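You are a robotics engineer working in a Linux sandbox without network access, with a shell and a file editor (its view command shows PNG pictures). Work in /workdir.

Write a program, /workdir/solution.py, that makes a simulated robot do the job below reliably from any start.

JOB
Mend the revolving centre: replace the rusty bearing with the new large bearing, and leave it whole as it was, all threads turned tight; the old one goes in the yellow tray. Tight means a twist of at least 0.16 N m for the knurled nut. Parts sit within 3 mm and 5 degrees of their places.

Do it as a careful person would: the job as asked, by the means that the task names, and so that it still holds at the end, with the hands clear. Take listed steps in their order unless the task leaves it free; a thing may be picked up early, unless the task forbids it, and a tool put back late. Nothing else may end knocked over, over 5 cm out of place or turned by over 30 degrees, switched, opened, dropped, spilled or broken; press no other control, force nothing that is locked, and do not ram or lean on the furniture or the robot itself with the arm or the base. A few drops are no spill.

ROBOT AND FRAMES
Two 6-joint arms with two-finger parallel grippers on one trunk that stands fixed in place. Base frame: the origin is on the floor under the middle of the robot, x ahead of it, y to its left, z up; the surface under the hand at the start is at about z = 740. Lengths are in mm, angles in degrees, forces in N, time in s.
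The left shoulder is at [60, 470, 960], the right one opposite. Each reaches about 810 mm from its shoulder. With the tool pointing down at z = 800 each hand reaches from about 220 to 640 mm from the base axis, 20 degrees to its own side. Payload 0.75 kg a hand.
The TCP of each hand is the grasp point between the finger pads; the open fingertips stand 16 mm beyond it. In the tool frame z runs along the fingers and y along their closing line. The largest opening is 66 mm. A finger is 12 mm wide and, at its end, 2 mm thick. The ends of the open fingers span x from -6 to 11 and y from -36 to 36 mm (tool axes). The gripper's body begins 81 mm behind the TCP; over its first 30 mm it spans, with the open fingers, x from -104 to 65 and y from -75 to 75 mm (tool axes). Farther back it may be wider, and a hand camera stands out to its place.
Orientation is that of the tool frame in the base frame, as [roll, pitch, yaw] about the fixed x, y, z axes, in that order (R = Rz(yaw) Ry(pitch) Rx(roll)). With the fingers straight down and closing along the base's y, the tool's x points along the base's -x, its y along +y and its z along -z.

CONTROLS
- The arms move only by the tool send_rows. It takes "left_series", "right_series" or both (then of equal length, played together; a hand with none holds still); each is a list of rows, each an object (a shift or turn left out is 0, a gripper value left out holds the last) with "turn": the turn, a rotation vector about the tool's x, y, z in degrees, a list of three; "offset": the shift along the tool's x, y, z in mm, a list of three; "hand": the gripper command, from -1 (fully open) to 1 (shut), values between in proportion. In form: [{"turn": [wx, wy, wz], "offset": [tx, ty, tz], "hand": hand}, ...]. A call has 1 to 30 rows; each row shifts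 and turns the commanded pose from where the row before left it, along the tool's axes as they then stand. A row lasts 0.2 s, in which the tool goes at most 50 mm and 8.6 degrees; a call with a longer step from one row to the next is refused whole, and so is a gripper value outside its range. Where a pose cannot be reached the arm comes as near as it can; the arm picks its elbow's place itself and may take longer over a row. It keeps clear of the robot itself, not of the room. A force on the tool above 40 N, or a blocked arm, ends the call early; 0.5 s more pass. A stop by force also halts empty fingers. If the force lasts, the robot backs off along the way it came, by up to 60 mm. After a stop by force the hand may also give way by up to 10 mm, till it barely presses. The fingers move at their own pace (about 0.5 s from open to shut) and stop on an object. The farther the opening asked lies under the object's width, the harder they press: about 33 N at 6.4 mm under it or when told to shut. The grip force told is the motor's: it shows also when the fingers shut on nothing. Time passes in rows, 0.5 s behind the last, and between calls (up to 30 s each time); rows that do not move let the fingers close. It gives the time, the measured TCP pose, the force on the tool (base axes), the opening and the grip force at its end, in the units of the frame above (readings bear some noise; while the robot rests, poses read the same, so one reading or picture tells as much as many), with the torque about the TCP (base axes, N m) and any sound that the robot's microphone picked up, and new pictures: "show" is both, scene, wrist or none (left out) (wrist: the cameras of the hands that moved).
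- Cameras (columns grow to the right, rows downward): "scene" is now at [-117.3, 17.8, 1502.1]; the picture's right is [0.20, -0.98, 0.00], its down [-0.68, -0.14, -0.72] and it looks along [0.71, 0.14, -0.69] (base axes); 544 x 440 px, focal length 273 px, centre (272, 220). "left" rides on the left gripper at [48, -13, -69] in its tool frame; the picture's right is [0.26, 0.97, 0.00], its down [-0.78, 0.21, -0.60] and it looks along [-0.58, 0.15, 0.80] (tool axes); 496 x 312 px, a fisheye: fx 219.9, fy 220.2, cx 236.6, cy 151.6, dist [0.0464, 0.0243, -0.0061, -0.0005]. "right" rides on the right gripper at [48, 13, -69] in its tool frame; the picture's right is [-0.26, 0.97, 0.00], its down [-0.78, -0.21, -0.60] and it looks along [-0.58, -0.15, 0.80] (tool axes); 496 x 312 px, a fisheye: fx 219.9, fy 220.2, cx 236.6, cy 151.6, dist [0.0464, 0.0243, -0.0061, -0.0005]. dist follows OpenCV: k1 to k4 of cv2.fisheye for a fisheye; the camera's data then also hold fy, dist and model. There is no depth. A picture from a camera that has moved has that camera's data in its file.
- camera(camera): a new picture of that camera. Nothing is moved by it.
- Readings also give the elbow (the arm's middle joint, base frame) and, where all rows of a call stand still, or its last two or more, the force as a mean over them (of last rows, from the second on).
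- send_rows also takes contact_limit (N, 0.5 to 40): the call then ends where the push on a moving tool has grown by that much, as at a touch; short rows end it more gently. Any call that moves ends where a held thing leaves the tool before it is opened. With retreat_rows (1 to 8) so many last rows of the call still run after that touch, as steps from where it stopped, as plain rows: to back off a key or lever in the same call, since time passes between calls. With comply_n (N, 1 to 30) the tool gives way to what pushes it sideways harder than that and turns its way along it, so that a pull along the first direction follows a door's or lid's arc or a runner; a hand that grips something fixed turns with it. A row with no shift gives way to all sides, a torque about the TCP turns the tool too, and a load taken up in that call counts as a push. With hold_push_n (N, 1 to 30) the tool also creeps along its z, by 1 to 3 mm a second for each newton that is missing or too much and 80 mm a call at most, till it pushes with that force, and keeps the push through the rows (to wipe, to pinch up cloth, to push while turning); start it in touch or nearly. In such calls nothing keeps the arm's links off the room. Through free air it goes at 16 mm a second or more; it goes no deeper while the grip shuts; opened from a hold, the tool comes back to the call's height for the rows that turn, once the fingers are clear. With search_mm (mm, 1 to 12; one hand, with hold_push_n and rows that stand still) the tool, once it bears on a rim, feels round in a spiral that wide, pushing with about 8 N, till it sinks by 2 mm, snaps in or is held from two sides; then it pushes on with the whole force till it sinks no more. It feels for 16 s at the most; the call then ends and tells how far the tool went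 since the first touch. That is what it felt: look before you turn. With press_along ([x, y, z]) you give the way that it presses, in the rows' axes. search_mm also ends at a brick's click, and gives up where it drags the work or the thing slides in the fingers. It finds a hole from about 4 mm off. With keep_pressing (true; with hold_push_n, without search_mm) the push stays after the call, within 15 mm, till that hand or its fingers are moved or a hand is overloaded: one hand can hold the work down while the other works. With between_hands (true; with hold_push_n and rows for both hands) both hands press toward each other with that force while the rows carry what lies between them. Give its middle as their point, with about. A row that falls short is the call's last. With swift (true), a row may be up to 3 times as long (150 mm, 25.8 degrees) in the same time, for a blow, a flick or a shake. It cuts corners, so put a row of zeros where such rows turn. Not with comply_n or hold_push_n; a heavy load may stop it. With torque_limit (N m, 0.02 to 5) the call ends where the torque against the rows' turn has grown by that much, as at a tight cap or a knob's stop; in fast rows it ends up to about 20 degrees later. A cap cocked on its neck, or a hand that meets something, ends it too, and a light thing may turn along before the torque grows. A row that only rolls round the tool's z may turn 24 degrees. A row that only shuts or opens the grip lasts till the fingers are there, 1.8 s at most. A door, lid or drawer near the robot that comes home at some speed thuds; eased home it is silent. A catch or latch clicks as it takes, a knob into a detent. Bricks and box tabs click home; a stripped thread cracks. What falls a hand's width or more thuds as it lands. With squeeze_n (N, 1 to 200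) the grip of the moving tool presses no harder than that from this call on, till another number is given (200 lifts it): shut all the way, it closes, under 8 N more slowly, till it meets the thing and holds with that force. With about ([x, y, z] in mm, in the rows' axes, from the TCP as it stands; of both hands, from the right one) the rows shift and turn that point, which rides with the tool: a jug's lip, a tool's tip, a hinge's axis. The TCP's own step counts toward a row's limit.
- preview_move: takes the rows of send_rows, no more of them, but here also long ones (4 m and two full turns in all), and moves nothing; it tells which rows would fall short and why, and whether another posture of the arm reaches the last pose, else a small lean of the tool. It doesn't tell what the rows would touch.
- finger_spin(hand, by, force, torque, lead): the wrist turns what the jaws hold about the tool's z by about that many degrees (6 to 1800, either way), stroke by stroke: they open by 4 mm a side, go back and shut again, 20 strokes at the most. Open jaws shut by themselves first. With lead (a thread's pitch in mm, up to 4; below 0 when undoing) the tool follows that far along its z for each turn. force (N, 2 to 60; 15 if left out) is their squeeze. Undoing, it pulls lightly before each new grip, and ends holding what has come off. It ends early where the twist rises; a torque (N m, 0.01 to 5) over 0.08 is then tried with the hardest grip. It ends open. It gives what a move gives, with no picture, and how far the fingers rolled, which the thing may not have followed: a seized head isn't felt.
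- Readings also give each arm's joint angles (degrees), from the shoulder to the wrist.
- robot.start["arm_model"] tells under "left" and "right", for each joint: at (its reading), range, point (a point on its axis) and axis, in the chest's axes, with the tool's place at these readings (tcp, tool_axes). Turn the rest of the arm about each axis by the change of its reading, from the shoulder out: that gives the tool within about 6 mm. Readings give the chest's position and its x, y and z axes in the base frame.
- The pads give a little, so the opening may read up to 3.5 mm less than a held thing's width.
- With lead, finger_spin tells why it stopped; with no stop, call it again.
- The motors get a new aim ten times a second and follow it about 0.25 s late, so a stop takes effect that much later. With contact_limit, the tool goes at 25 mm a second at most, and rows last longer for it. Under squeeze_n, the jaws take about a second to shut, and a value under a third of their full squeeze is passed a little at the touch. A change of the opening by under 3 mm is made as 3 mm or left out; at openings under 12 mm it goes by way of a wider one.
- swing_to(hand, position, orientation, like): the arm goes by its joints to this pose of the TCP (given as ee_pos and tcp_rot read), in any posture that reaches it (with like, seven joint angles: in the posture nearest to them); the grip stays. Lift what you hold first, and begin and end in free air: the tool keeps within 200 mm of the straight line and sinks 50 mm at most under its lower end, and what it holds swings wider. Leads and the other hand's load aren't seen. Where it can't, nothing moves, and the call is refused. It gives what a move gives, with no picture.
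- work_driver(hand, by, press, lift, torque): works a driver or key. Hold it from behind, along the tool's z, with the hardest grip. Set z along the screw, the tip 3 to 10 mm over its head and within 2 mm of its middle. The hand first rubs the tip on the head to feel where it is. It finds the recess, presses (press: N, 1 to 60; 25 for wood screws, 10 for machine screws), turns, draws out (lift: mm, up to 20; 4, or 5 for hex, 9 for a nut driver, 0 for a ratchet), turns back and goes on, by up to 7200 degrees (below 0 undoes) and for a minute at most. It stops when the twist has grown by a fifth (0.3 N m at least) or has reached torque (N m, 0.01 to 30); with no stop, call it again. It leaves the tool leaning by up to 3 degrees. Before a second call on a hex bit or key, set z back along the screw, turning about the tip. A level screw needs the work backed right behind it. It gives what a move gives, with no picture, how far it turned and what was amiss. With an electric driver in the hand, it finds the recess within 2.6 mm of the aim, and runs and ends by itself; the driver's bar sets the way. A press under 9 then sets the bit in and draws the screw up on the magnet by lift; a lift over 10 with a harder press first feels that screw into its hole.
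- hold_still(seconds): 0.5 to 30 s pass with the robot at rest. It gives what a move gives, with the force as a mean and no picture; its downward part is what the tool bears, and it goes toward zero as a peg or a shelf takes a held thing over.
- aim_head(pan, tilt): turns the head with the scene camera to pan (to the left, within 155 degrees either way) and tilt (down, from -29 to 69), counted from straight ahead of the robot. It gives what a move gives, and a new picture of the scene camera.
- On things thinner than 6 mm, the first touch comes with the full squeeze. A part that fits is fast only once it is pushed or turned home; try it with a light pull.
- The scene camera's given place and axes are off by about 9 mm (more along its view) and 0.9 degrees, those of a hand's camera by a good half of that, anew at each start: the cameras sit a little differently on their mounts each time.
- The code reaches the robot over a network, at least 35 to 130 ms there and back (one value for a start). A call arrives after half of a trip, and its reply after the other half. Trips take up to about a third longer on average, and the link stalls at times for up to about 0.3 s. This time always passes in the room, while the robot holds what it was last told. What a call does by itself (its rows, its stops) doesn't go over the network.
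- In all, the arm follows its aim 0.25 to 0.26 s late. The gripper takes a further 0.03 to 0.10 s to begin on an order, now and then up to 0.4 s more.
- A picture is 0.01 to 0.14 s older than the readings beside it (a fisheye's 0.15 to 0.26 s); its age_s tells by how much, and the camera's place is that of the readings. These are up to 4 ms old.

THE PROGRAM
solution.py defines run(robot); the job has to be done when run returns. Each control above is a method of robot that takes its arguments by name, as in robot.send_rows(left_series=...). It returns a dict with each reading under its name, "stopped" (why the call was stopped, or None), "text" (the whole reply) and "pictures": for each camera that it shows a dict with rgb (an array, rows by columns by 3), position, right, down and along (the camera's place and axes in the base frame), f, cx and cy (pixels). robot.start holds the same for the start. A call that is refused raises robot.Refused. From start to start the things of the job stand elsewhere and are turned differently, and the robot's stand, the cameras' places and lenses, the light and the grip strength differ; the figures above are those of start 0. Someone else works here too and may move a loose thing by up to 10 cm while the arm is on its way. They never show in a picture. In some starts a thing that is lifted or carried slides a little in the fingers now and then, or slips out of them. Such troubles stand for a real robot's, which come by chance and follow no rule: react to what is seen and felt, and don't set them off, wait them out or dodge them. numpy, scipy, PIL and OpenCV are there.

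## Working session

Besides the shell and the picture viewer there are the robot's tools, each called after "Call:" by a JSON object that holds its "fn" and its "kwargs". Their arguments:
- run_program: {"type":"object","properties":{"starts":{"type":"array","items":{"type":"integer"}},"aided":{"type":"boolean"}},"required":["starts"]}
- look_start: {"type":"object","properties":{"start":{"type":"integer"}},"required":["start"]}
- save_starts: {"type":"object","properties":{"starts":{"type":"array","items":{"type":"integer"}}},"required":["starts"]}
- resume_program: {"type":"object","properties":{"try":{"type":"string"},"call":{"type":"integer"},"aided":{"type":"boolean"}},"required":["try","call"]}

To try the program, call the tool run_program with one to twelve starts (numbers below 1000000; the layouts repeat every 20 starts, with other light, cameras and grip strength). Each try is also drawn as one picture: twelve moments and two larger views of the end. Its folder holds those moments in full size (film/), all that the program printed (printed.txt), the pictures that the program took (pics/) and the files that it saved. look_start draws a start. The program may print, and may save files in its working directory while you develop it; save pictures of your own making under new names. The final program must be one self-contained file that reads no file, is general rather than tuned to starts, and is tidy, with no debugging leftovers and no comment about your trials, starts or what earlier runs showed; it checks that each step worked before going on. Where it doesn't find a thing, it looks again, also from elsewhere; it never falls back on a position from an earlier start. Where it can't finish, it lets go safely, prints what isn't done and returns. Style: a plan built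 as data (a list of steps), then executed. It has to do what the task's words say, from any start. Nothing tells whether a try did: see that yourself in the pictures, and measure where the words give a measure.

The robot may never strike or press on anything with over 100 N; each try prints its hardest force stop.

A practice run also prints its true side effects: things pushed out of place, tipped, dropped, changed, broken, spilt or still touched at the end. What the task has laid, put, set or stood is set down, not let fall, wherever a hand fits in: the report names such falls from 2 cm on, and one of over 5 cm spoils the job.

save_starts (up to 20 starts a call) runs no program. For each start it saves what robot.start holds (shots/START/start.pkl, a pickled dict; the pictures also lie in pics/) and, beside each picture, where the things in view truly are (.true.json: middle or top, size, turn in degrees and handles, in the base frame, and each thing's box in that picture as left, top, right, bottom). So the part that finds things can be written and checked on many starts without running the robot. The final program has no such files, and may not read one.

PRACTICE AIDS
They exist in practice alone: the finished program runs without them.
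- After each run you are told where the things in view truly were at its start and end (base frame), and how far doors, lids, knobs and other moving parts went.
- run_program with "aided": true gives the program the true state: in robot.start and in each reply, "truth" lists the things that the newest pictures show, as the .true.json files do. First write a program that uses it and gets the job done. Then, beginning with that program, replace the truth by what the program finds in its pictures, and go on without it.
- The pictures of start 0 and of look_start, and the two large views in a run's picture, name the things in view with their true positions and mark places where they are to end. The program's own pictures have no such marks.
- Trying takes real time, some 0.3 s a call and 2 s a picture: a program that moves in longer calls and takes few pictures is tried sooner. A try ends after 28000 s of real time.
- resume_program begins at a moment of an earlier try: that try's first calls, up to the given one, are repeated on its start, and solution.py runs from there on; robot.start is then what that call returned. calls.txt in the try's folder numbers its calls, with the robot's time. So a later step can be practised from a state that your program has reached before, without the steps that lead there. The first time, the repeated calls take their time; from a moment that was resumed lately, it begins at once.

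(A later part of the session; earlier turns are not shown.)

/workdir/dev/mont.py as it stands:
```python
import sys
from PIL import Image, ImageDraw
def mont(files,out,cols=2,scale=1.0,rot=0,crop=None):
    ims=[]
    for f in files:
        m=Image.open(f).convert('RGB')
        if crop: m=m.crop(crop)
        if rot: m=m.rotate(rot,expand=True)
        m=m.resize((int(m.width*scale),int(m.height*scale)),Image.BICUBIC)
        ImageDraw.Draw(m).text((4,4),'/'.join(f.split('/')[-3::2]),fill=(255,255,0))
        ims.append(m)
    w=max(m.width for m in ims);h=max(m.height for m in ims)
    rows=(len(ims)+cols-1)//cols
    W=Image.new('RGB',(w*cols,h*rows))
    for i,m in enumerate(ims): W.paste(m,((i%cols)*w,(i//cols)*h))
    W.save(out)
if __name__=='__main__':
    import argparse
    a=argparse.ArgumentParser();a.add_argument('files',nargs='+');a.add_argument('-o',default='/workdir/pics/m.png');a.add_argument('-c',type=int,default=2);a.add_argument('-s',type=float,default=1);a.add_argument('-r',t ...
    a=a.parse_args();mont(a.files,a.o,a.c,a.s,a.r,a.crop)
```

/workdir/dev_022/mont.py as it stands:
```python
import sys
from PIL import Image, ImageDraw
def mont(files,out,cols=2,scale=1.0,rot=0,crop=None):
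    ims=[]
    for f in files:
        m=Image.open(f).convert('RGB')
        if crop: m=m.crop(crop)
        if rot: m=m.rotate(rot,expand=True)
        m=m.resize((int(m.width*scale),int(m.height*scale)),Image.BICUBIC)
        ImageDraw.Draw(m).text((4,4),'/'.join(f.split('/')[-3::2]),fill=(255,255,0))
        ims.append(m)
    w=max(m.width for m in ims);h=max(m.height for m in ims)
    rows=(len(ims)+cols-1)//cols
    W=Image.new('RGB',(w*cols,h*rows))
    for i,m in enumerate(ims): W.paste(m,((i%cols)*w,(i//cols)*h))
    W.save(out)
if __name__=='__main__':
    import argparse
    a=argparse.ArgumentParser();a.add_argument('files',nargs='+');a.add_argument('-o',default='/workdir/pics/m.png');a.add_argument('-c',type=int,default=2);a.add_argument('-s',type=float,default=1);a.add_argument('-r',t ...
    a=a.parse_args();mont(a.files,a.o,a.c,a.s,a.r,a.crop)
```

Call:
{"fn": "run_program", "kwargs": {"starts": [419,450,451,452,453,454,455,456,457,458,459,460]}}

```text
start 419: the program ran to its end; ended at 1103 s after 567 calls; force stops 0; side effects: none; picture: runs/045_start419/film.png
truly, at the start (base frame, mm): large bearing middle [410.0, 7.0, 745.0], turned -116.0 degrees; cone head middle [480.0, 140.0, 829.0], turned -90.0 degrees; knurled nut middle [480.0, 140.0, 871.0], turned -90.0 degrees; scrap tray top [542.0, -119.0, 744.0], turned -69.0 degrees; yellow tray middle [542.0, -119.0, 752.0], turned -69.0 degrees
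truly, at the end (base frame, mm): cone head middle [480.0, 140.0, 830.0], turned -95.0 degrees; flanged collar middle [480.0, 140.0, 853.0], turned -93.0 degrees; knurled nut middle [480.0, 140.0, 871.0], turned 138.0 degrees; rusty bearing middle [545.0, -117.0, 749.0], turned -142.0 degrees; scrap tray top [544.0, -118.0, 744.0], turned -69.0 degrees
mount: the large bearing has left the fingers

start 450: the program ran to its end; ended at 1026 s after 548 calls; force stops 0; side effects: none; picture: runs/045_start450/film.png
truly, at the start (base frame, mm): large bearing middle [400.0, 28.0, 745.0], turned -73.0 degrees; cone head middle [430.0, 140.0, 829.0], turned -90.0 degrees; flanged collar middle [430.0, 140.0, 852.0], turned -90.0 degrees; knurled nut middle [430.0, 140.0, 871.0], turned -90.0 degrees; scrap tray top [445.0, -140.0, 744.0], turned -68.0 degrees; yellow tray middle [445.0, -140.0, 752.0], turned -68.0 degrees
truly, at the end (base frame, mm): cone head middle [430.0, 140.0, 830.0], turned -90.0 degrees; flanged collar middle [430.0, 140.0, 853.0], turned -90.0 degrees; knurled nut middle [430.0, 140.0, 871.0], turned 151.0 degrees; rusty bearing middle [448.0, -139.0, 749.0], turned -139.0 degrees; scrap tray top [445.0, -140.0, 744.0], turned -68.0 degrees; yellow tray middle [445.0, -140.0, 752.0], turned -68.0 degrees

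start 451: the program ran to its end; ended at 1459 s after 754 calls; force stops 0; side effects: none; picture: runs/045_start451/film.png
truly, at the start (base frame, mm): large bearing middle [444.0, -50.0, 745.0], turned 169.0 degrees; cone head middle [430.0, 40.0, 829.0], turned -90.0 degrees; flanged collar middle [430.0, 40.0, 852.0], turned -90.0 degrees; knurled nut middle [430.0, 40.0, 871.0], turned -90.0 degrees; scrap tray top [554.0, -212.0, 744.0], turned -119.0 degrees; leaflet middle [645.0, 128.0, 873.0], turned -94.0 degrees; yellow tray middle [554.0, -212.0, 752.0], turned -119.0 degrees
truly, at the end (base frame, mm): cone head middle [430.0, 40.0, 830.0], turned -84.0 degrees; flanged collar middle [430.0, 40.0, 853.0], turned -84.0 degrees; knurled nut middle [430.0, 40.0, 871.0], turned -176.0 degrees; rusty bearing middle [557.0, -208.0, 749.0], turned -140.0 degrees; scrap tray top [555.0, -212.0, 744.0], turned -119.0 degrees; yellow tray middle [555.0, -212.0, 752.0], turned -119.0 degrees
mount: the large bearing has shifted in the fingers
mount: the cone head has left the fingers
fasten: the nut does not go onto the spindle
fasten: the fingers missed the knurled nut

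start 452: the program ran to its end; ended at 1067 s after 554 calls; force stops 0; side effects: none; picture: runs/045_start452/film.png
truly, at the start (base frame, mm): large bearing middle [552.0, 65.0, 745.0], turned -41.0 degrees; cone head middle [530.0, 190.0, 829.0], turned -90.0 degrees; flanged collar middle [530.0, 190.0, 852.0], turned -90.0 degrees; knurled nut middle [530.0, 190.0, 871.0], turned -90.0 degrees; scrap tray top [426.0, 53.0, 744.0], turned 6.0 degrees; yellow tray middle [426.0, 53.0, 752.0], turned 6.0 degrees
truly, at the end (base frame, mm): cone head middle [530.0, 190.0, 830.0], turned -89.0 degrees; flanged collar middle [530.0, 190.0, 853.0], turned -95.0 degrees; knurled nut middle [530.0, 190.0, 871.0], turned -4.0 degrees; rusty bearing middle [428.0, 53.0, 749.0], turned -107.0 degrees; scrap tray top [427.0, 53.0, 744.0], turned 6.0 degrees

start 453: the program ran to its end; ended at 1008 s after 548 calls; force stops 0; side effects: none; picture: runs/045_start453/film.png
truly, at the start (base frame, mm): large bearing middle [339.0, 41.0, 745.0], turned -173.0 degrees; cone head middle [430.0, 140.0, 829.0], turned -90.0 degrees; flanged collar middle [430.0, 140.0, 852.0], turned -90.0 degrees; knurled nut middle [430.0, 140.0, 871.0], turned -90.0 degrees; scrap tray top [430.0, -193.0, 744.0], turned -91.0 degrees; leaflet middle [661.0, 236.0, 873.0], turned -84.0 degrees; yellow tray middle [430.0, -193.0, 752.0], turned -91.0 degrees
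truly, at the end (base frame, mm): cone head middle [430.0, 140.0, 830.0], turned -90.0 degrees; flanged collar middle [430.0, 140.0, 853.0], turned -91.0 degrees; knurled nut middle [430.0, 140.0, 871.0], turned 151.0 degrees; rusty bearing middle [432.0, -191.0, 749.0], turned -143.0 degrees; scrap tray top [431.0, -193.0, 744.0], turned -91.0 degrees; yellow tray middle [431.0, -193.0, 752.0], turned -91.0 degrees; leaflet middle [661.0, 236.0, 873.0], turned -84.0 degrees
mount: the brass spacer is no longer where it was

start 454: the program ran to its end; ended at 1227 s after 653 calls; force stops 0; side effects: none; picture: runs/045_start454/film.png
truly, at the start (base frame, mm): large bearing middle [369.0, 90.0, 745.0], turned -125.0 degrees; cone head middle [480.0, 90.0, 829.0], turned -90.0 degrees; knurled nut middle [480.0, 90.0, 871.0], turned -90.0 degrees; scrap tray top [416.0, -180.0, 744.0], turned -128.0 degrees; yellow tray middle [416.0, -180.0, 752.0], turned -128.0 degrees
truly, at the end (base frame, mm): cone head middle [480.0, 90.0, 830.0], turned -94.0 degrees; flanged collar middle [480.0, 90.0, 853.0], turned -90.0 degrees; knurled nut middle [480.0, 90.0, 871.0], turned -30.0 degrees; rusty bearing middle [419.0, -177.0, 749.0], turned -129.0 degrees; scrap tray top [416.0, -180.0, 744.0], turned -128.0 degrees; yellow tray middle [416.0, -180.0, 752.0], turned -128.0 degrees
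remove: the knurled nut has left the fingers

start 455: the program ran to its end; ended at 1006 s after 549 calls; force stops 0; side effects: none; picture: runs/045_start455/film.png
truly, at the start (base frame, mm): large bearing middle [328.0, 136.0, 745.0], turned -54.0 degrees; cone head middle [430.0, 190.0, 829.0], turned -90.0 degrees; flanged collar middle [430.0, 190.0, 852.0], turned -90.0 degrees; knurled nut middle [430.0, 190.0, 871.0], turned -90.0 degrees; scrap tray top [379.0, -13.0, 744.0], turned -104.0 degrees; yellow tray middle [379.0, -13.0, 752.0], turned -104.0 degrees
truly, at the end (base frame, mm): cone head middle [431.0, 190.0, 830.0], turned -90.0 degrees; flanged collar middle [430.0, 190.0, 853.0], turned -90.0 degrees; knurled nut middle [430.0, 190.0, 871.0], turned 50.0 degrees; rusty bearing middle [383.0, -14.0, 749.0], turned -110.0 degrees; scrap tray top [380.0, -14.0, 744.0], turned -104.0 degrees

start 456: the program ran to its end; ended at 1039 s after 553 calls; force stops 0; side effects: none; picture: runs/045_start456/film.png
truly, at the start (base frame, mm): large bearing middle [425.0, 185.0, 745.0], turned 48.0 degrees; cone head middle [530.0, 140.0, 829.0], turned -90.0 degrees; flanged collar middle [530.0, 140.0, 852.0], turned -90.0 degrees; knurled nut middle [530.0, 140.0, 871.0], turned -90.0 degrees; scrap tray top [628.0, -110.0, 744.0], turned -99.0 degrees; yellow tray middle [628.0, -110.0, 752.0], turned -99.0 degrees
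truly, at the end (base frame, mm): cone head middle [530.0, 140.0, 830.0], turned -91.0 degrees; flanged collar middle [530.0, 140.0, 853.0], turned -90.0 degrees; knurled nut middle [530.0, 140.0, 871.0], turned 18.0 degrees; rusty bearing middle [629.0, -109.0, 749.0], turned -134.0 degrees; scrap tray top [628.0, -111.0, 744.0], turned -99.0 degrees

start 457: the program ran to its end; ended at 1093 s after 571 calls; force stops 0; side effects: none; picture: runs/045_start457/film.png
truly, at the start (base frame, mm): large bearing middle [376.0, 112.0, 745.0], turned 72.0 degrees; cone head middle [430.0, 40.0, 829.0], turned -90.0 degrees; flanged collar middle [430.0, 40.0, 852.0], turned -90.0 degrees; knurled nut middle [430.0, 40.0, 871.0], turned -90.0 degrees; scrap tray top [381.0, -143.0, 744.0], turned -61.0 degrees; yellow tray middle [381.0, -143.0, 752.0], turned -61.0 degrees; leaflet middle [731.0, 117.0, 873.0], turned -98.0 degrees
truly, at the end (base frame, mm): cone head middle [430.0, 40.0, 830.0], turned -89.0 degrees; flanged collar middle [430.0, 40.0, 853.0], turned -88.0 degrees; knurled nut middle [430.0, 40.0, 871.0], turned 23.0 degrees; rusty bearing middle [381.0, -141.0, 749.0], turned -122.0 degrees; scrap tray top [381.0, -143.0, 744.0], turned -61.0 degrees; yellow tray middle [381.0, -143.0, 752.0], turned -61.0 degrees

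start 458: the program ran to its end; ended at 1027 s after 558 calls; force stops 0; side effects: none; picture: runs/045_start458/film.png
truly, at the start (base frame, mm): large bearing middle [518.0, 161.0, 745.0], turned 96.0 degrees; cone head middle [430.0, 190.0, 829.0], turned -90.0 degrees; flanged collar middle [430.0, 190.0, 852.0], turned -90.0 degrees; knurled nut middle [430.0, 190.0, 871.0], turned -90.0 degrees; scrap tray top [429.0, -71.0, 744.0], turned -129.0 degrees; yellow tray middle [429.0, -71.0, 752.0], turned -129.0 degrees
truly, at the end (base frame, mm): cone head middle [430.0, 190.0, 830.0], turned -91.0 degrees; flanged collar middle [430.0, 190.0, 853.0], turned -83.0 degrees; knurled nut middle [430.0, 190.0, 871.0], turned 29.0 degrees; rusty bearing middle [432.0, -67.0, 749.0], turned -136.0 degrees; scrap tray top [430.0, -70.0, 744.0], turned -129.0 degrees
mount: the flanged collar is no longer where it was

start 459: the program ran to its end; ended at 1076 s after 572 calls; force stops 0; side effects: none; picture: runs/045_start459/film.png
truly, at the start (base frame, mm): large bearing middle [410.0, 7.0, 745.0], turned -116.0 degrees; cone head middle [480.0, 140.0, 829.0], turned -90.0 degrees; flanged collar middle [480.0, 140.0, 852.0], turned -90.0 degrees; knurled nut middle [480.0, 140.0, 871.0], turned -90.0 degrees; scrap tray top [542.0, -119.0, 744.0], turned -69.0 degrees; yellow tray middle [542.0, -119.0, 752.0], turned -69.0 degrees
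truly, at the end (base frame, mm): cone head middle [480.0, 140.0, 829.0], turned -91.0 degrees; flanged collar middle [480.0, 140.0, 852.0], turned -90.0 degrees; knurled nut middle [480.0, 140.0, 871.0], turned 122.0 degrees; rusty bearing middle [543.0, -116.0, 749.0], turned -142.0 degrees; scrap tray top [543.0, -118.0, 744.0], turned -69.0 degrees

start 460: the program ran to its end; ended at 1110 s after 586 calls; force stops 0; side effects: none; picture: runs/045_start460/film.png
truly, at the start (base frame, mm): large bearing middle [541.0, 14.0, 745.0], turned 93.0 degrees; cone head middle [530.0, 140.0, 829.0], turned -90.0 degrees; knurled nut middle [530.0, 140.0, 871.0], turned -90.0 degrees; scrap tray top [451.0, -113.0, 744.0], turned -55.0 degrees; yellow tray middle [451.0, -113.0, 752.0], turned -55.0 degrees; leaflet middle [713.0, 226.0, 873.0], turned -96.0 degrees
truly, at the end (base frame, mm): cone head middle [531.0, 140.0, 830.0], turned -90.0 degrees; flanged collar middle [530.0, 140.0, 853.0], turned -89.0 degrees; knurled nut middle [530.0, 140.0, 871.0], turned 15.0 degrees; rusty bearing middle [453.0, -112.0, 749.0], turned -138.0 degrees; scrap tray top [451.0, -113.0, 744.0], turned -55.0 degrees; yellow tray middle [451.0, -113.0, 752.0], turned -55.0 degrees
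```

```bash
cd /workdir && cmp solution.py dev/final_045.py && echo same; wc solution.py; ls runs | tail -15; python3 dev/mont.py -o /tmp/m.png -c 2 -s 0.75 --crop 0 600 1280 1000 runs/045_start451/film.png runs/045_start454/film.png runs/045_start419/film.png runs/045_start458/film.png
```

```text
same
 2007 11257 95397 solution.py
044_start429
044_start436
044_start442
045_start419
045_start450
045_start451
045_start452
045_start453
045_start454
045_start455
045_start456
045_start457
045_start458
045_start459
045_start460
```

View /tmp/m.png

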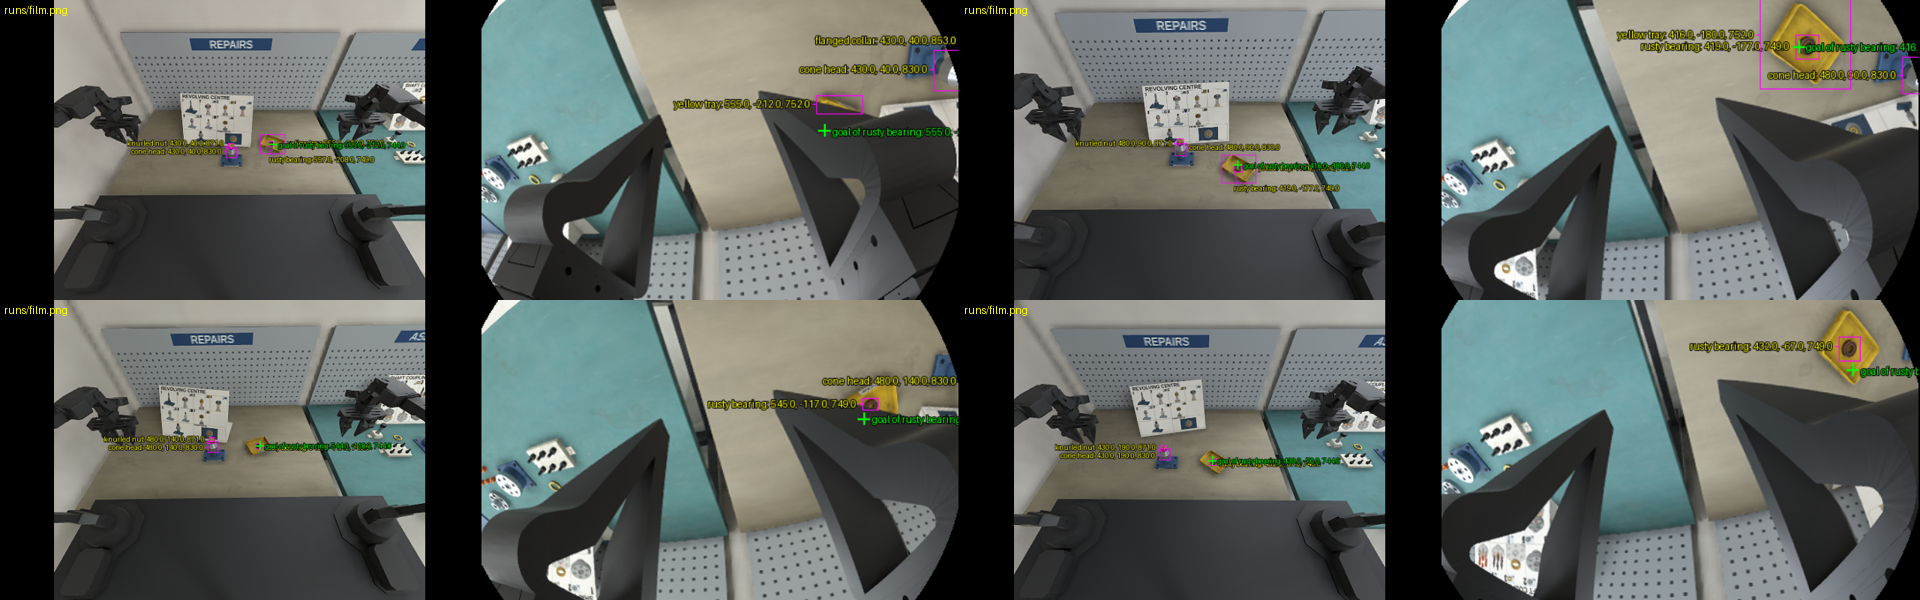

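Call:
{"fn": "run_program", "kwargs": {"starts": [461,462,463,464,465,466,467,468,469,479,491,494]}}

```text
start 461: the program ran to its end; ended at 1221 s after 634 calls; force stops 0; side effects: none; picture: runs/046_start461/film.png
truly, at the start (base frame, mm): large bearing middle [531.0, 57.0, 745.0], turned 49.0 degrees; cone head middle [480.0, 140.0, 829.0], turned -90.0 degrees; flanged collar middle [480.0, 140.0, 852.0], turned -90.0 degrees; knurled nut middle [480.0, 140.0, 871.0], turned -90.0 degrees; scrap tray top [386.0, 19.0, 744.0], turned -157.0 degrees; yellow tray middle [386.0, 19.0, 752.0], turned -157.0 degrees
truly, at the end (base frame, mm): cone head middle [480.0, 140.0, 830.0], turned 82.0 degrees; flanged collar middle [480.0, 140.0, 853.0], turned -85.0 degrees; knurled nut middle [480.0, 140.0, 871.0], turned 153.0 degrees; rusty bearing middle [390.0, 17.0, 749.0], turned -110.0 degrees; scrap tray top [386.0, 19.0, 744.0], turned -157.0 degrees
remove: the cone head has left the fingers
mount: the brass spacer has shifted in the fingers

start 462: the program ran to its end; ended at 1029 s after 555 calls; force stops 0; side effects: none; picture: runs/046_start462/film.png
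truly, at the start (base frame, mm): large bearing middle [568.0, 30.0, 745.0], turned -21.0 degrees; cone head middle [480.0, 90.0, 829.0], turned -90.0 degrees; knurled nut middle [480.0, 90.0, 871.0], turned -90.0 degrees; scrap tray top [342.0, 26.0, 744.0], turned -27.0 degrees; yellow tray middle [342.0, 26.0, 752.0], turned -27.0 degrees
truly, at the end (base frame, mm): cone head middle [480.0, 90.0, 830.0], turned -90.0 degrees; flanged collar middle [480.0, 90.0, 853.0], turned -90.0 degrees; knurled nut middle [480.0, 90.0, 871.0], turned 77.0 degrees; rusty bearing middle [344.0, 23.0, 749.0], turned -106.0 degrees; scrap tray top [342.0, 25.0, 744.0], turned -27.0 degrees

start 463: the program ran to its end; ended at 1037 s after 533 calls; force stops 0; side effects: none; picture: runs/046_start463/film.png
truly, at the start (base frame, mm): large bearing middle [481.0, 33.0, 745.0], turned -147.0 degrees; cone head middle [480.0, 140.0, 829.0], turned -90.0 degrees; knurled nut middle [480.0, 140.0, 871.0], turned -90.0 degrees; scrap tray top [328.0, -17.0, 744.0], turned 9.0 degrees; yellow tray middle [328.0, -17.0, 752.0], turned 9.0 degrees
truly, at the end (base frame, mm): cone head middle [480.0, 140.0, 830.0], turned -93.0 degrees; flanged collar middle [480.0, 140.0, 853.0], turned -91.0 degrees; knurled nut middle [480.0, 140.0, 871.0], turned 153.0 degrees; rusty bearing middle [329.0, -22.0, 749.0], turned -113.0 degrees; scrap tray top [328.0, -23.0, 744.0], turned 9.0 degrees

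start 464: the program ran to its end; ended at 1087 s after 556 calls; force stops 0; side effects: none; picture: runs/046_start464/film.png
truly, at the start (base frame, mm): large bearing middle [364.0, 157.0, 745.0], turned -43.0 degrees; cone head middle [430.0, 140.0, 829.0], turned -90.0 degrees; flanged collar middle [430.0, 140.0, 852.0], turned -90.0 degrees; knurled nut middle [430.0, 140.0, 871.0], turned -90.0 degrees; scrap tray top [374.0, -47.0, 744.0], turned -109.0 degrees; yellow tray middle [374.0, -47.0, 752.0], turned -109.0 degrees
truly, at the end (base frame, mm): cone head middle [430.0, 140.0, 830.0], turned -93.0 degrees; flanged collar middle [430.0, 140.0, 853.0], turned -90.0 degrees; knurled nut middle [430.0, 140.0, 871.0], turned 138.0 degrees; rusty bearing middle [375.0, -44.0, 749.0], turned -130.0 degrees; scrap tray top [374.0, -47.0, 744.0], turned -109.0 degrees

start 465: the program ran to its end; ended at 1119 s after 562 calls; force stops 0; side effects: none; picture: runs/046_start465/film.png
truly, at the start (base frame, mm): large bearing middle [542.0, 16.0, 745.0], turned 157.0 degrees; cone head middle [480.0, 90.0, 829.0], turned -90.0 degrees; flanged collar middle [480.0, 90.0, 852.0], turned -90.0 degrees; knurled nut middle [480.0, 90.0, 871.0], turned -90.0 degrees; scrap tray top [333.0, -101.0, 744.0], turned 20.0 degrees; yellow tray middle [333.0, -101.0, 752.0], turned 20.0 degrees; leaflet middle [697.0, 0.0, 873.0], turned -90.0 degrees
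truly, at the end (base frame, mm): cone head middle [480.0, 90.0, 829.0], turned -91.0 degrees; flanged collar middle [480.0, 90.0, 852.0], turned -90.0 degrees; knurled nut middle [480.0, 90.0, 871.0], turned 151.0 degrees; rusty bearing middle [334.0, -97.0, 749.0], turned -120.0 degrees; scrap tray top [333.0, -101.0, 744.0], turned 20.0 degrees

start 466: the program ran to its end; ended at 1076 s after 562 calls; force stops 0; side effects: none; picture: runs/046_start466/film.png
truly, at the start (base frame, mm): large bearing middle [373.0, 86.0, 745.0], turned -1.0 degrees; cone head middle [480.0, 90.0, 829.0], turned -90.0 degrees; knurled nut middle [480.0, 90.0, 871.0], turned -90.0 degrees; scrap tray top [494.0, -94.0, 744.0], turned -102.0 degrees; yellow tray middle [494.0, -94.0, 752.0], turned -102.0 degrees
truly, at the end (base frame, mm): cone head middle [480.0, 90.0, 830.0], turned -90.0 degrees; flanged collar middle [480.0, 90.0, 853.0], turned -90.0 degrees; knurled nut middle [480.0, 90.0, 871.0], turned 152.0 degrees; rusty bearing middle [499.0, -90.0, 749.0], turned -130.0 degrees; scrap tray top [495.0, -94.0, 744.0], turned -102.0 degrees

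start 467: the program ran to its end; ended at 1110 s after 566 calls; force stops 0; side effects: none; picture: runs/046_start467/film.png
truly, at the start (base frame, mm): large bearing middle [392.0, 117.0, 745.0], turned -49.0 degrees; cone head middle [480.0, 90.0, 829.0], turned -90.0 degrees; flanged collar middle [480.0, 90.0, 852.0], turned -90.0 degrees; knurled nut middle [480.0, 90.0, 871.0], turned -90.0 degrees; scrap tray top [367.0, -184.0, 744.0], turned -119.0 degrees; yellow tray middle [367.0, -184.0, 752.0], turned -119.0 degrees; leaflet middle [675.0, 174.0, 873.0], turned -81.0 degrees
truly, at the end (base frame, mm): cone head middle [480.0, 90.0, 830.0], turned -91.0 degrees; flanged collar middle [480.0, 90.0, 853.0], turned -91.0 degrees; knurled nut middle [480.0, 90.0, 871.0], turned 150.0 degrees; rusty bearing middle [370.0, -181.0, 749.0], turned -126.0 degrees; scrap tray top [367.0, -184.0, 744.0], turned -119.0 degrees; yellow tray middle [367.0, -184.0, 752.0], turned -119.0 degrees
mount: the brass spacer is no longer where it was

start 468: the program ran to its end; ended at 1052 s after 551 calls; force stops 0; side effects: none; picture: runs/046_start468/film.png
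truly, at the start (base frame, mm): large bearing middle [438.0, 102.0, 745.0], turned -23.0 degrees; cone head middle [430.0, 190.0, 829.0], turned -90.0 degrees; flanged collar middle [430.0, 190.0, 852.0], turned -90.0 degrees; knurled nut middle [430.0, 190.0, 871.0], turned -90.0 degrees; scrap tray top [409.0, -144.0, 744.0], turned -55.0 degrees; yellow tray middle [409.0, -144.0, 752.0], turned -55.0 degrees; leaflet middle [743.0, 98.0, 873.0], turned -99.0 degrees
truly, at the end (base frame, mm): cone head middle [430.0, 190.0, 830.0], turned -91.0 degrees; flanged collar middle [430.0, 190.0, 853.0], turned -92.0 degrees; knurled nut middle [430.0, 190.0, 871.0], turned 8.0 degrees; rusty bearing middle [411.0, -141.0, 749.0], turned -142.0 degrees; scrap tray top [409.0, -144.0, 744.0], turned -55.0 degrees; yellow tray middle [409.0, -144.0, 752.0], turned -55.0 degrees

start 469: the program ran to its end; ended at 1172 s after 613 calls; force stops 0; side effects: none; picture: runs/046_start469/film.png
truly, at the start (base frame, mm): large bearing middle [354.0, -43.0, 745.0], turned -97.0 degrees; cone head middle [430.0, -10.0, 829.0], turned -90.0 degrees; flanged collar middle [430.0, -10.0, 852.0], turned -90.0 degrees; knurled nut middle [430.0, -10.0, 871.0], turned -90.0 degrees; scrap tray top [340.0, -328.0, 744.0], turned -106.0 degrees; yellow tray middle [340.0, -328.0, 752.0], turned -106.0 degrees; leaflet middle [745.0, -37.0, 873.0], turned -73.0 degrees
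truly, at the end (base frame, mm): large bearing middle [430.0, -10.0, 813.0], turned -30.0 degrees; cone head middle [430.0, -10.0, 830.0], turned -92.0 degrees; flanged collar middle [430.0, -10.0, 853.0], turned -91.0 degrees; knurled nut middle [430.0, -10.0, 871.0], turned 139.0 degrees; rusty bearing middle [343.0, -325.0, 749.0], turned 119.0 degrees; scrap tray top [340.0, -328.0, 744.0], turned -106.0 degrees; yellow tray middle [340.0, -328.0, 752.0], turned -106.0 degrees

start 479: the program ran to its end; ended at 1123 s after 604 calls; force stops 0; side effects: none; picture: runs/046_start479/film.png
truly, at the start (base frame, mm): large bearing middle [410.0, 7.0, 745.0], turned -116.0 degrees; cone head middle [480.0, 140.0, 829.0], turned -90.0 degrees; knurled nut middle [480.0, 140.0, 871.0], turned -90.0 degrees; scrap tray top [542.0, -119.0, 744.0], turned -69.0 degrees; leaflet middle [711.0, 264.0, 873.0], turned -100.0 degrees; yellow tray middle [542.0, -119.0, 752.0], turned -69.0 degrees
truly, at the end (base frame, mm): cone head middle [480.0, 140.0, 830.0], turned -90.0 degrees; flanged collar middle [480.0, 140.0, 853.0], turned -91.0 degrees; knurled nut middle [480.0, 140.0, 871.0], turned -64.0 degrees; rusty bearing middle [546.0, -116.0, 749.0], turned -141.0 degrees; scrap tray top [542.0, -119.0, 744.0], turned -69.0 degrees
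remove: the knurled nut has left the fingers
remove: the knurled nut has left the fingers

start 491: the program ran to its end; ended at 1211 s after 624 calls; force stops 0; side effects: none; picture: runs/046_start491/film.png
truly, at the start (base frame, mm): large bearing middle [444.0, -50.0, 745.0], turned 169.0 degrees; cone head middle [430.0, 40.0, 829.0], turned -90.0 degrees; flanged collar middle [430.0, 40.0, 852.0], turned -90.0 degrees; knurled nut middle [430.0, 40.0, 871.0], turned -90.0 degrees; scrap tray top [555.0, -212.0, 744.0], turned -119.0 degrees; yellow tray middle [555.0, -212.0, 752.0], turned -119.0 degrees; leaflet middle [645.0, 128.0, 873.0], turned -94.0 degrees
truly, at the end (base frame, mm): cone head middle [430.0, 40.0, 829.0], turned -89.0 degrees; flanged collar middle [430.0, 40.0, 852.0], turned -89.0 degrees; knurled nut middle [430.0, 40.0, 871.0], turned 7.0 degrees; rusty bearing middle [555.0, -206.0, 749.0], turned -134.0 degrees; scrap tray top [554.0, -208.0, 744.0], turned -119.0 degrees; yellow tray middle [554.0, -208.0, 752.0], turned -119.0 degrees

start 494: the program ran to its end; ended at 1149 s after 598 calls; force stops 0; side effects: none; picture: runs/046_start494/film.png
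truly, at the start (base frame, mm): large bearing middle [369.0, 90.0, 745.0], turned -125.0 degrees; cone head middle [480.0, 90.0, 829.0], turned -90.0 degrees; flanged collar middle [480.0, 90.0, 852.0], turned -90.0 degrees; knurled nut middle [480.0, 90.0, 871.0], turned -90.0 degrees; scrap tray top [416.0, -180.0, 744.0], turned -128.0 degrees; yellow tray middle [416.0, -180.0, 752.0], turned -128.0 degrees; leaflet middle [682.0, 63.0, 873.0], turned -85.0 degrees
truly, at the end (base frame, mm): cone head middle [480.0, 90.0, 830.0], turned -98.0 degrees; flanged collar middle [480.0, 90.0, 853.0], turned -90.0 degrees; knurled nut middle [480.0, 90.0, 871.0], turned 152.0 degrees; rusty bearing middle [419.0, -176.0, 749.0], turned -129.0 degrees; scrap tray top [416.0, -180.0, 744.0], turned -128.0 degrees; yellow tray middle [416.0, -180.0, 752.0], turned -128.0 degrees
mount: the cone head has left the fingers
```

```bash
cd /workdir && cmp solution.py dev/final_045.py && echo same; python3 dev/mont.py -o /tmp/m.png -c 4 -s 0.75 --crop 0 600 640 1000 runs/046_start*/film.png; for d in runs/046_start*; do echo "== $d"; cat $d/printed.txt; done; ls runs/046_start464; tail -22 runs/046_start464/calls.txt | cut -c1-220; grep -n "def tighten" -A48 solution.py
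```

```text
same
== runs/046_start461
remove: the cone head has left the fingers
mount: the brass spacer has shifted in the fingers
== runs/046_start462
== runs/046_start463
== runs/046_start464
== runs/046_start465
== runs/046_start466
== runs/046_start467
mount: the brass spacer is no longer where it was
== runs/046_start468
== runs/046_start469
== runs/046_start479
remove: the knurled nut has left the fingers
remove: the knurled nut has left the fingers
== runs/046_start491
== runs/046_start494
mount: the cone head has left the fingers
calls.txt
film
film.png
pics
printed.txt
solution.py
535 1054.4 s send_rows
536 1055.3 s send_rows
537 1056.3 s send_rows
538 1058.9 s send_rows
539 1061.2 s send_rows
540 1063.4 s send_rows
541 1064.4 s send_rows
542 1065.3 s send_rows
543 1065.4 s camera
544 1066.7 s send_rows
545 1067.9 s send_rows
546 1068.7 s send_rows
547 1069.6 s send_rows
548 1070.4 s send_rows
549 1071.3 s send_rows
550 1072.3 s send_rows
551 1074.5 s send_rows
552 1075.3 s swing_to
553 1080.4 s send_rows
554 1081.2 s send_rows
555 1081.3 s camera
556 1086.4 s send_rows
1838:    def tighten(self):
1839-        """Turns the nut on in small steps, and returns whether it has become tight within this stroke."""
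1840-        arm = self.worker
1841-        twists = []
1842-        while arm.joints[5] * arm.roll_sign < STROKE / 2 + 30:
1843-            self.turn_nut(4, 4)
1844-            twists.append(abs(arm.moment[2]))
1845-            if twists[-1] > AT_STOP or sum(twist > TIGHT for twist in twists) == 4:
1846-                return True
1847-        return False
1848-
1849-    def screw_down(self):
1850-        arm = self.worker
1851-        for _ in range(18):
1852-            height = self.grip_nut(STROKE / 2)
1853-            self.go_to(arm, shifted(arm.where, -(4 if height > THREAD_START - 2 else 1) * UP), 2)
1854-            if self.turn_nut(STROKE, 24 if height > NUT.seat + 2.5 else 8, torque_limit=0.15) and self.tighten():
1855-                return
1856-        raise Trouble("the nut does not get tight")
1857-
1858-    # steps
1859-
1860-    def survey(self):
1861-        for arm in self.arms:
1862-            self.rest(arm)
1863-        pan, tilt = next(self.glances)
1864-        self.robot.aim_head(pan=pan, tilt=tilt)
1865-        self.bench = Bench(self.overlook())
1866-        for arm in self.arms:
1867-            arm.expect(self.bench.frame)
1868-        self.choose_worker()
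1869-        if self.arms[1].distance(AXIS) < self.worker.distance(AXIS) + 30:
1870-            self.use(self.arms[1])
1871-            self.choose_worker()
1872-
1873-    def take_off(self, part):
1874-        if part is NUT:
1875-            return self.unscrew()
1876-        self.grasp(self.worker, part, self.straddle(part))
1877-        self.work_up()
1878-
1879-    def remove(self, part):
1880-        if part in self.bench.stack:
1881-            self.take_off(part)
1882-            self.park()
1883-
1884-    def discard(self, part):
1885-        if part in self.bench.stack:
1886-            arm, _ = next(self.carriers(part, self.bench.tray[:2, 3], ["tray"]), self.upright)
```

View /tmp/m.png

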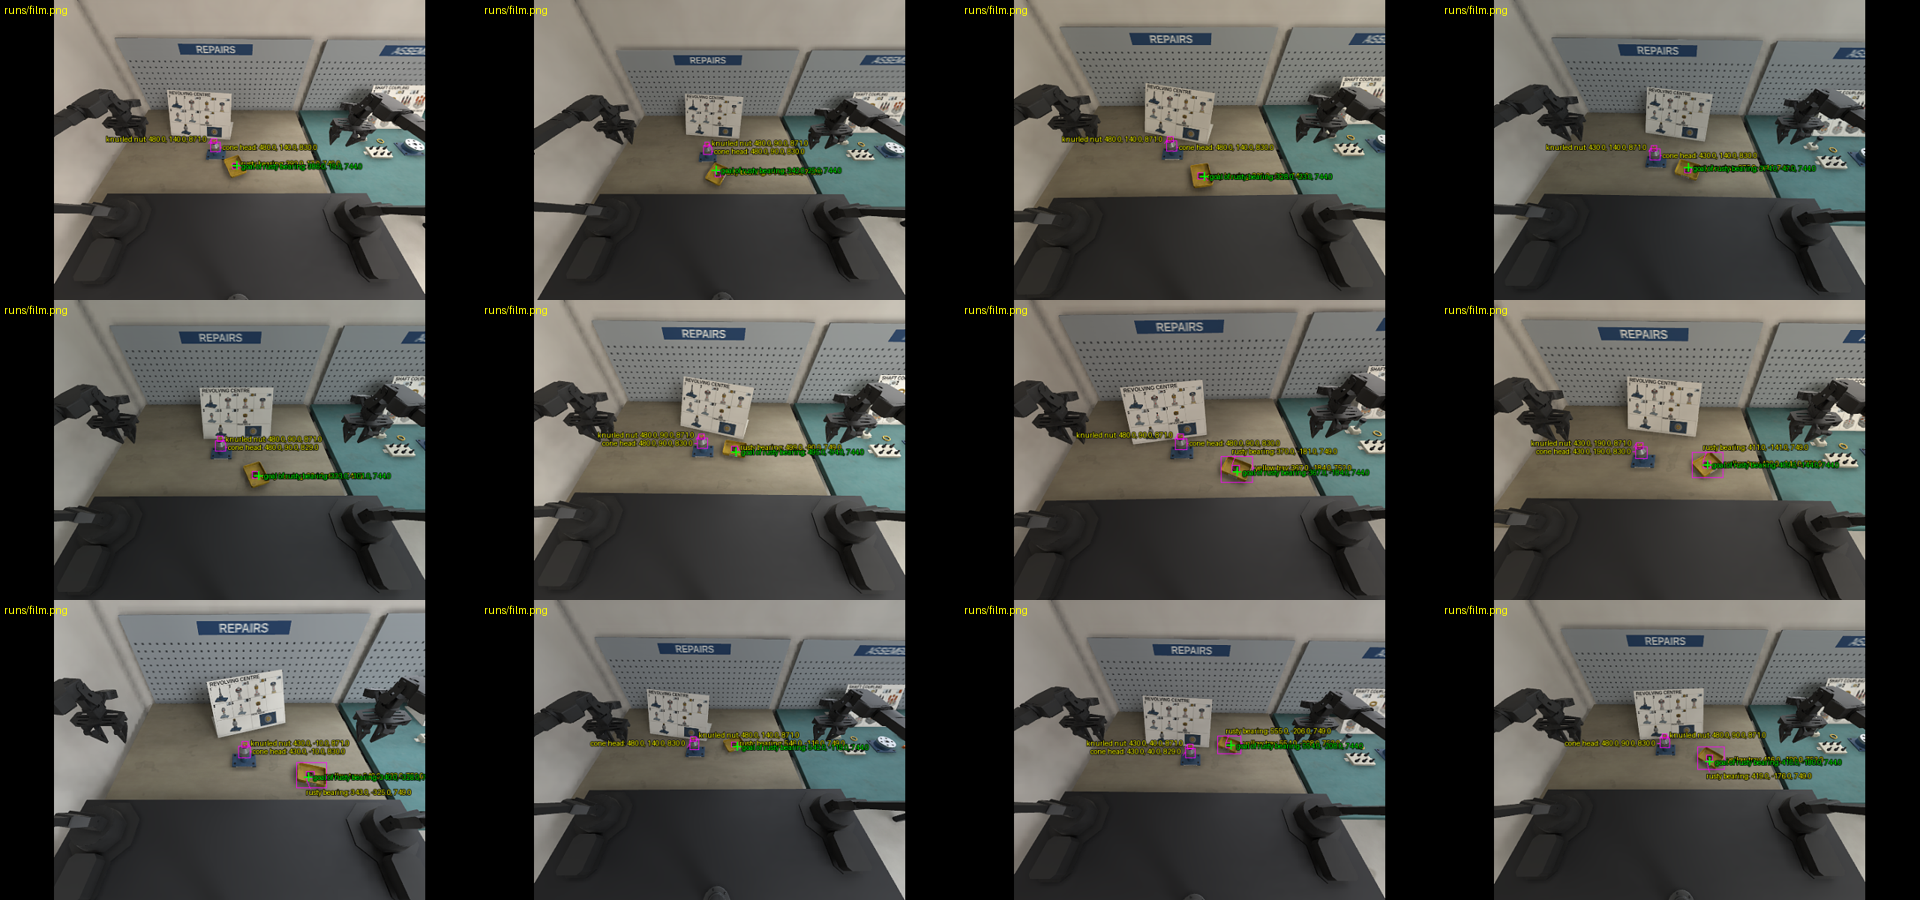

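```bash
cd /workdir; grep -n -E "^(TIGHT|AT_STOP|STROKE|THREAD_START)" solution.py; grep -n "def turn_nut" -A22 solution.py; grep -n "def grip_nut" -A30 solution.py; for s in 464 469 463 465; do echo == $s; tail -24 runs/046_start$s/calls.txt | tr '\n' ';' | cut -c1-900; echo; done
```

```text
1082:STROKE = 240
1089:TIGHT, AT_STOP = 0.31, 0.44
1797:    def turn_nut(self, angle, pace=24.0, **options):
1798-        """Turns the held nut clockwise, and returns whether the turn was stopped."""
1799-        arm = self.worker
1800-        stopped = arm.roll(angle, pace, **options)["stopped"]
1801-        self.check_grip(arm)
1802-        return bool(stopped)
1803-
1804-    def nut_lifts(self):
1805-        """Pulls a little harder each time, till the held nut follows or is felt to be fast."""
1806-        arm = self.worker
1807-        start = arm.where
1808-        for rise in (4, 7, 10, 13):
1809-            self.go_to(arm, shifted(start, rise * UP), 3)
1810-            if self.foot(arm)[2] > THREAD_START + 2.5:
1811-                return True
1812-            if arm.force[2] < -7:
1813-                break
1814-        return False
1815-
1816-    def unscrew(self):
1817-        arm = self.worker
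1818-        self.straddle(NUT, -STROKE / 2)
1819-        for _ in range(18):
1780:    def grip_nut(self, swerve):
1781-        """Rolls the open hand to one side, takes the nut there, and returns the height of its foot."""
1782-        arm = self.worker
1783-        for _ in range(3):
1784-            if arm.held:
1785-                self.release(arm)
1786-            frame = level_frame(AXIS, self.bench.stack[NUT], arm.outward(AXIS) + swerve)
1787-            goal = frame @ inverse(grip_on(NUT))
1788-            arm.roll((arm.posture(goal)[5] - arm.aim[5]) * arm.roll_sign)
1789-            off = apply(goal, arm.pivot) - apply(arm.where, arm.pivot)
1790-            if np.hypot(*off[:2]) > 1.5 or abs(off[2]) > 1.8:
1791-                arm.settle(goal)
1792-            self.grasp(arm, NUT, frame)
1793-            if self.see_held(arm, self.look(arm)):
1794-                return self.foot(arm)[2]
1795-        raise Trouble("the nut sits badly in the fingers")
1796-
1797-    def turn_nut(self, angle, pace=24.0, **options):
1798-        """Turns the held nut clockwise, and returns whether the turn was stopped."""
1799-        arm = self.worker
1800-        stopped = arm.roll(angle, pace, **options)["stopped"]
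1801-        self.check_grip(arm)
1802-        return bool(stopped)
1803-
1804-    def nut_lifts(self):
1805-        """Pulls a little harder each time, till the held nut follows or is felt to be fast."""
1806-        arm = self.worker
1807-        start = arm.where
1808-        for rise in (4, 7, 10, 13):
1809-            self.go_to(arm, shifted(start, rise * UP), 3)
1810-            if self.foot(arm)[2] > THREAD_START + 2.5:
== 464
533 1044.8 s camera;534 1046.2 s send_rows;535 1054.4 s send_rows;536 1055.3 s send_rows;537 1056.3 s send_rows;538 1058.9 s send_rows;539 1061.2 s send_rows;540 1063.4 s send_rows;541 1064.4 s send_rows;542 1065.3 s send_rows;543 1065.4 s camera;544 1066.7 s send_rows;545 1067.9 s send_rows;546 1068.7 s send_rows;547 1069.6 s send_rows;548 1070.4 s send_rows;549 1071.3 s send_rows;550 1072.3 s send_rows;551 1074.5 s send_rows;552 1075.3 s swing_to;553 1080.4 s send_rows;554 1081.2 s send_rows;555 1081.3 s camera;556 1086.4 s send_rows;

== 469
590 1135.6 s send_rows;591 1136.4 s send_rows;592 1137.3 s send_rows;593 1139.9 s send_rows;594 1142.1 s send_rows;595 1144.3 s send_rows;596 1146.5 s send_rows;597 1147.5 s send_rows;598 1148.3 s send_rows;599 1148.3 s camera;600 1149.6 s send_rows;601 1150.7 s send_rows;602 1151.4 s send_rows;603 1152.2 s send_rows;604 1153.0 s send_rows;605 1153.8 s send_rows;606 1154.6 s send_rows;607 1156.4 s send_rows;608 1158.5 s send_rows;609 1159.3 s swing_to;610 1165.0 s send_rows;611 1165.7 s send_rows;612 1165.8 s camera;613 1172.1 s send_rows;

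== 463
510 991.4 s send_rows;511 992.4 s send_rows;512 995.0 s send_rows;513 997.2 s send_rows;514 999.5 s send_rows;515 1001.7 s send_rows;516 1003.9 s send_rows;517 1005.0 s send_rows;518 1005.8 s send_rows;519 1005.9 s camera;520 1007.2 s send_rows;521 1016.5 s send_rows;522 1017.3 s send_rows;523 1018.1 s send_rows;524 1018.9 s send_rows;525 1019.7 s send_rows;526 1020.5 s send_rows;527 1021.5 s send_rows;528 1023.8 s send_rows;529 1024.6 s swing_to;530 1030.8 s send_rows;531 1031.7 s send_rows;532 1031.8 s camera;533 1037.0 s send_rows;

== 465
539 1072.4 s send_rows;540 1072.6 s camera;541 1073.9 s send_rows;542 1080.7 s send_rows;543 1081.6 s send_rows;544 1082.7 s send_rows;545 1085.3 s send_rows;546 1087.6 s send_rows;547 1088.7 s send_rows;548 1089.5 s send_rows;549 1089.7 s camera;550 1091.2 s send_rows;551 1098.1 s send_rows;552 1098.9 s send_rows;553 1099.8 s send_rows;554 1100.6 s send_rows;555 1101.5 s send_rows;556 1103.0 s send_rows;557 1105.3 s send_rows;558 1106.2 s swing_to;559 1112.3 s send_rows;560 1113.2 s send_rows;561 1113.3 s camera;562 1119.1 s send_rows;
```

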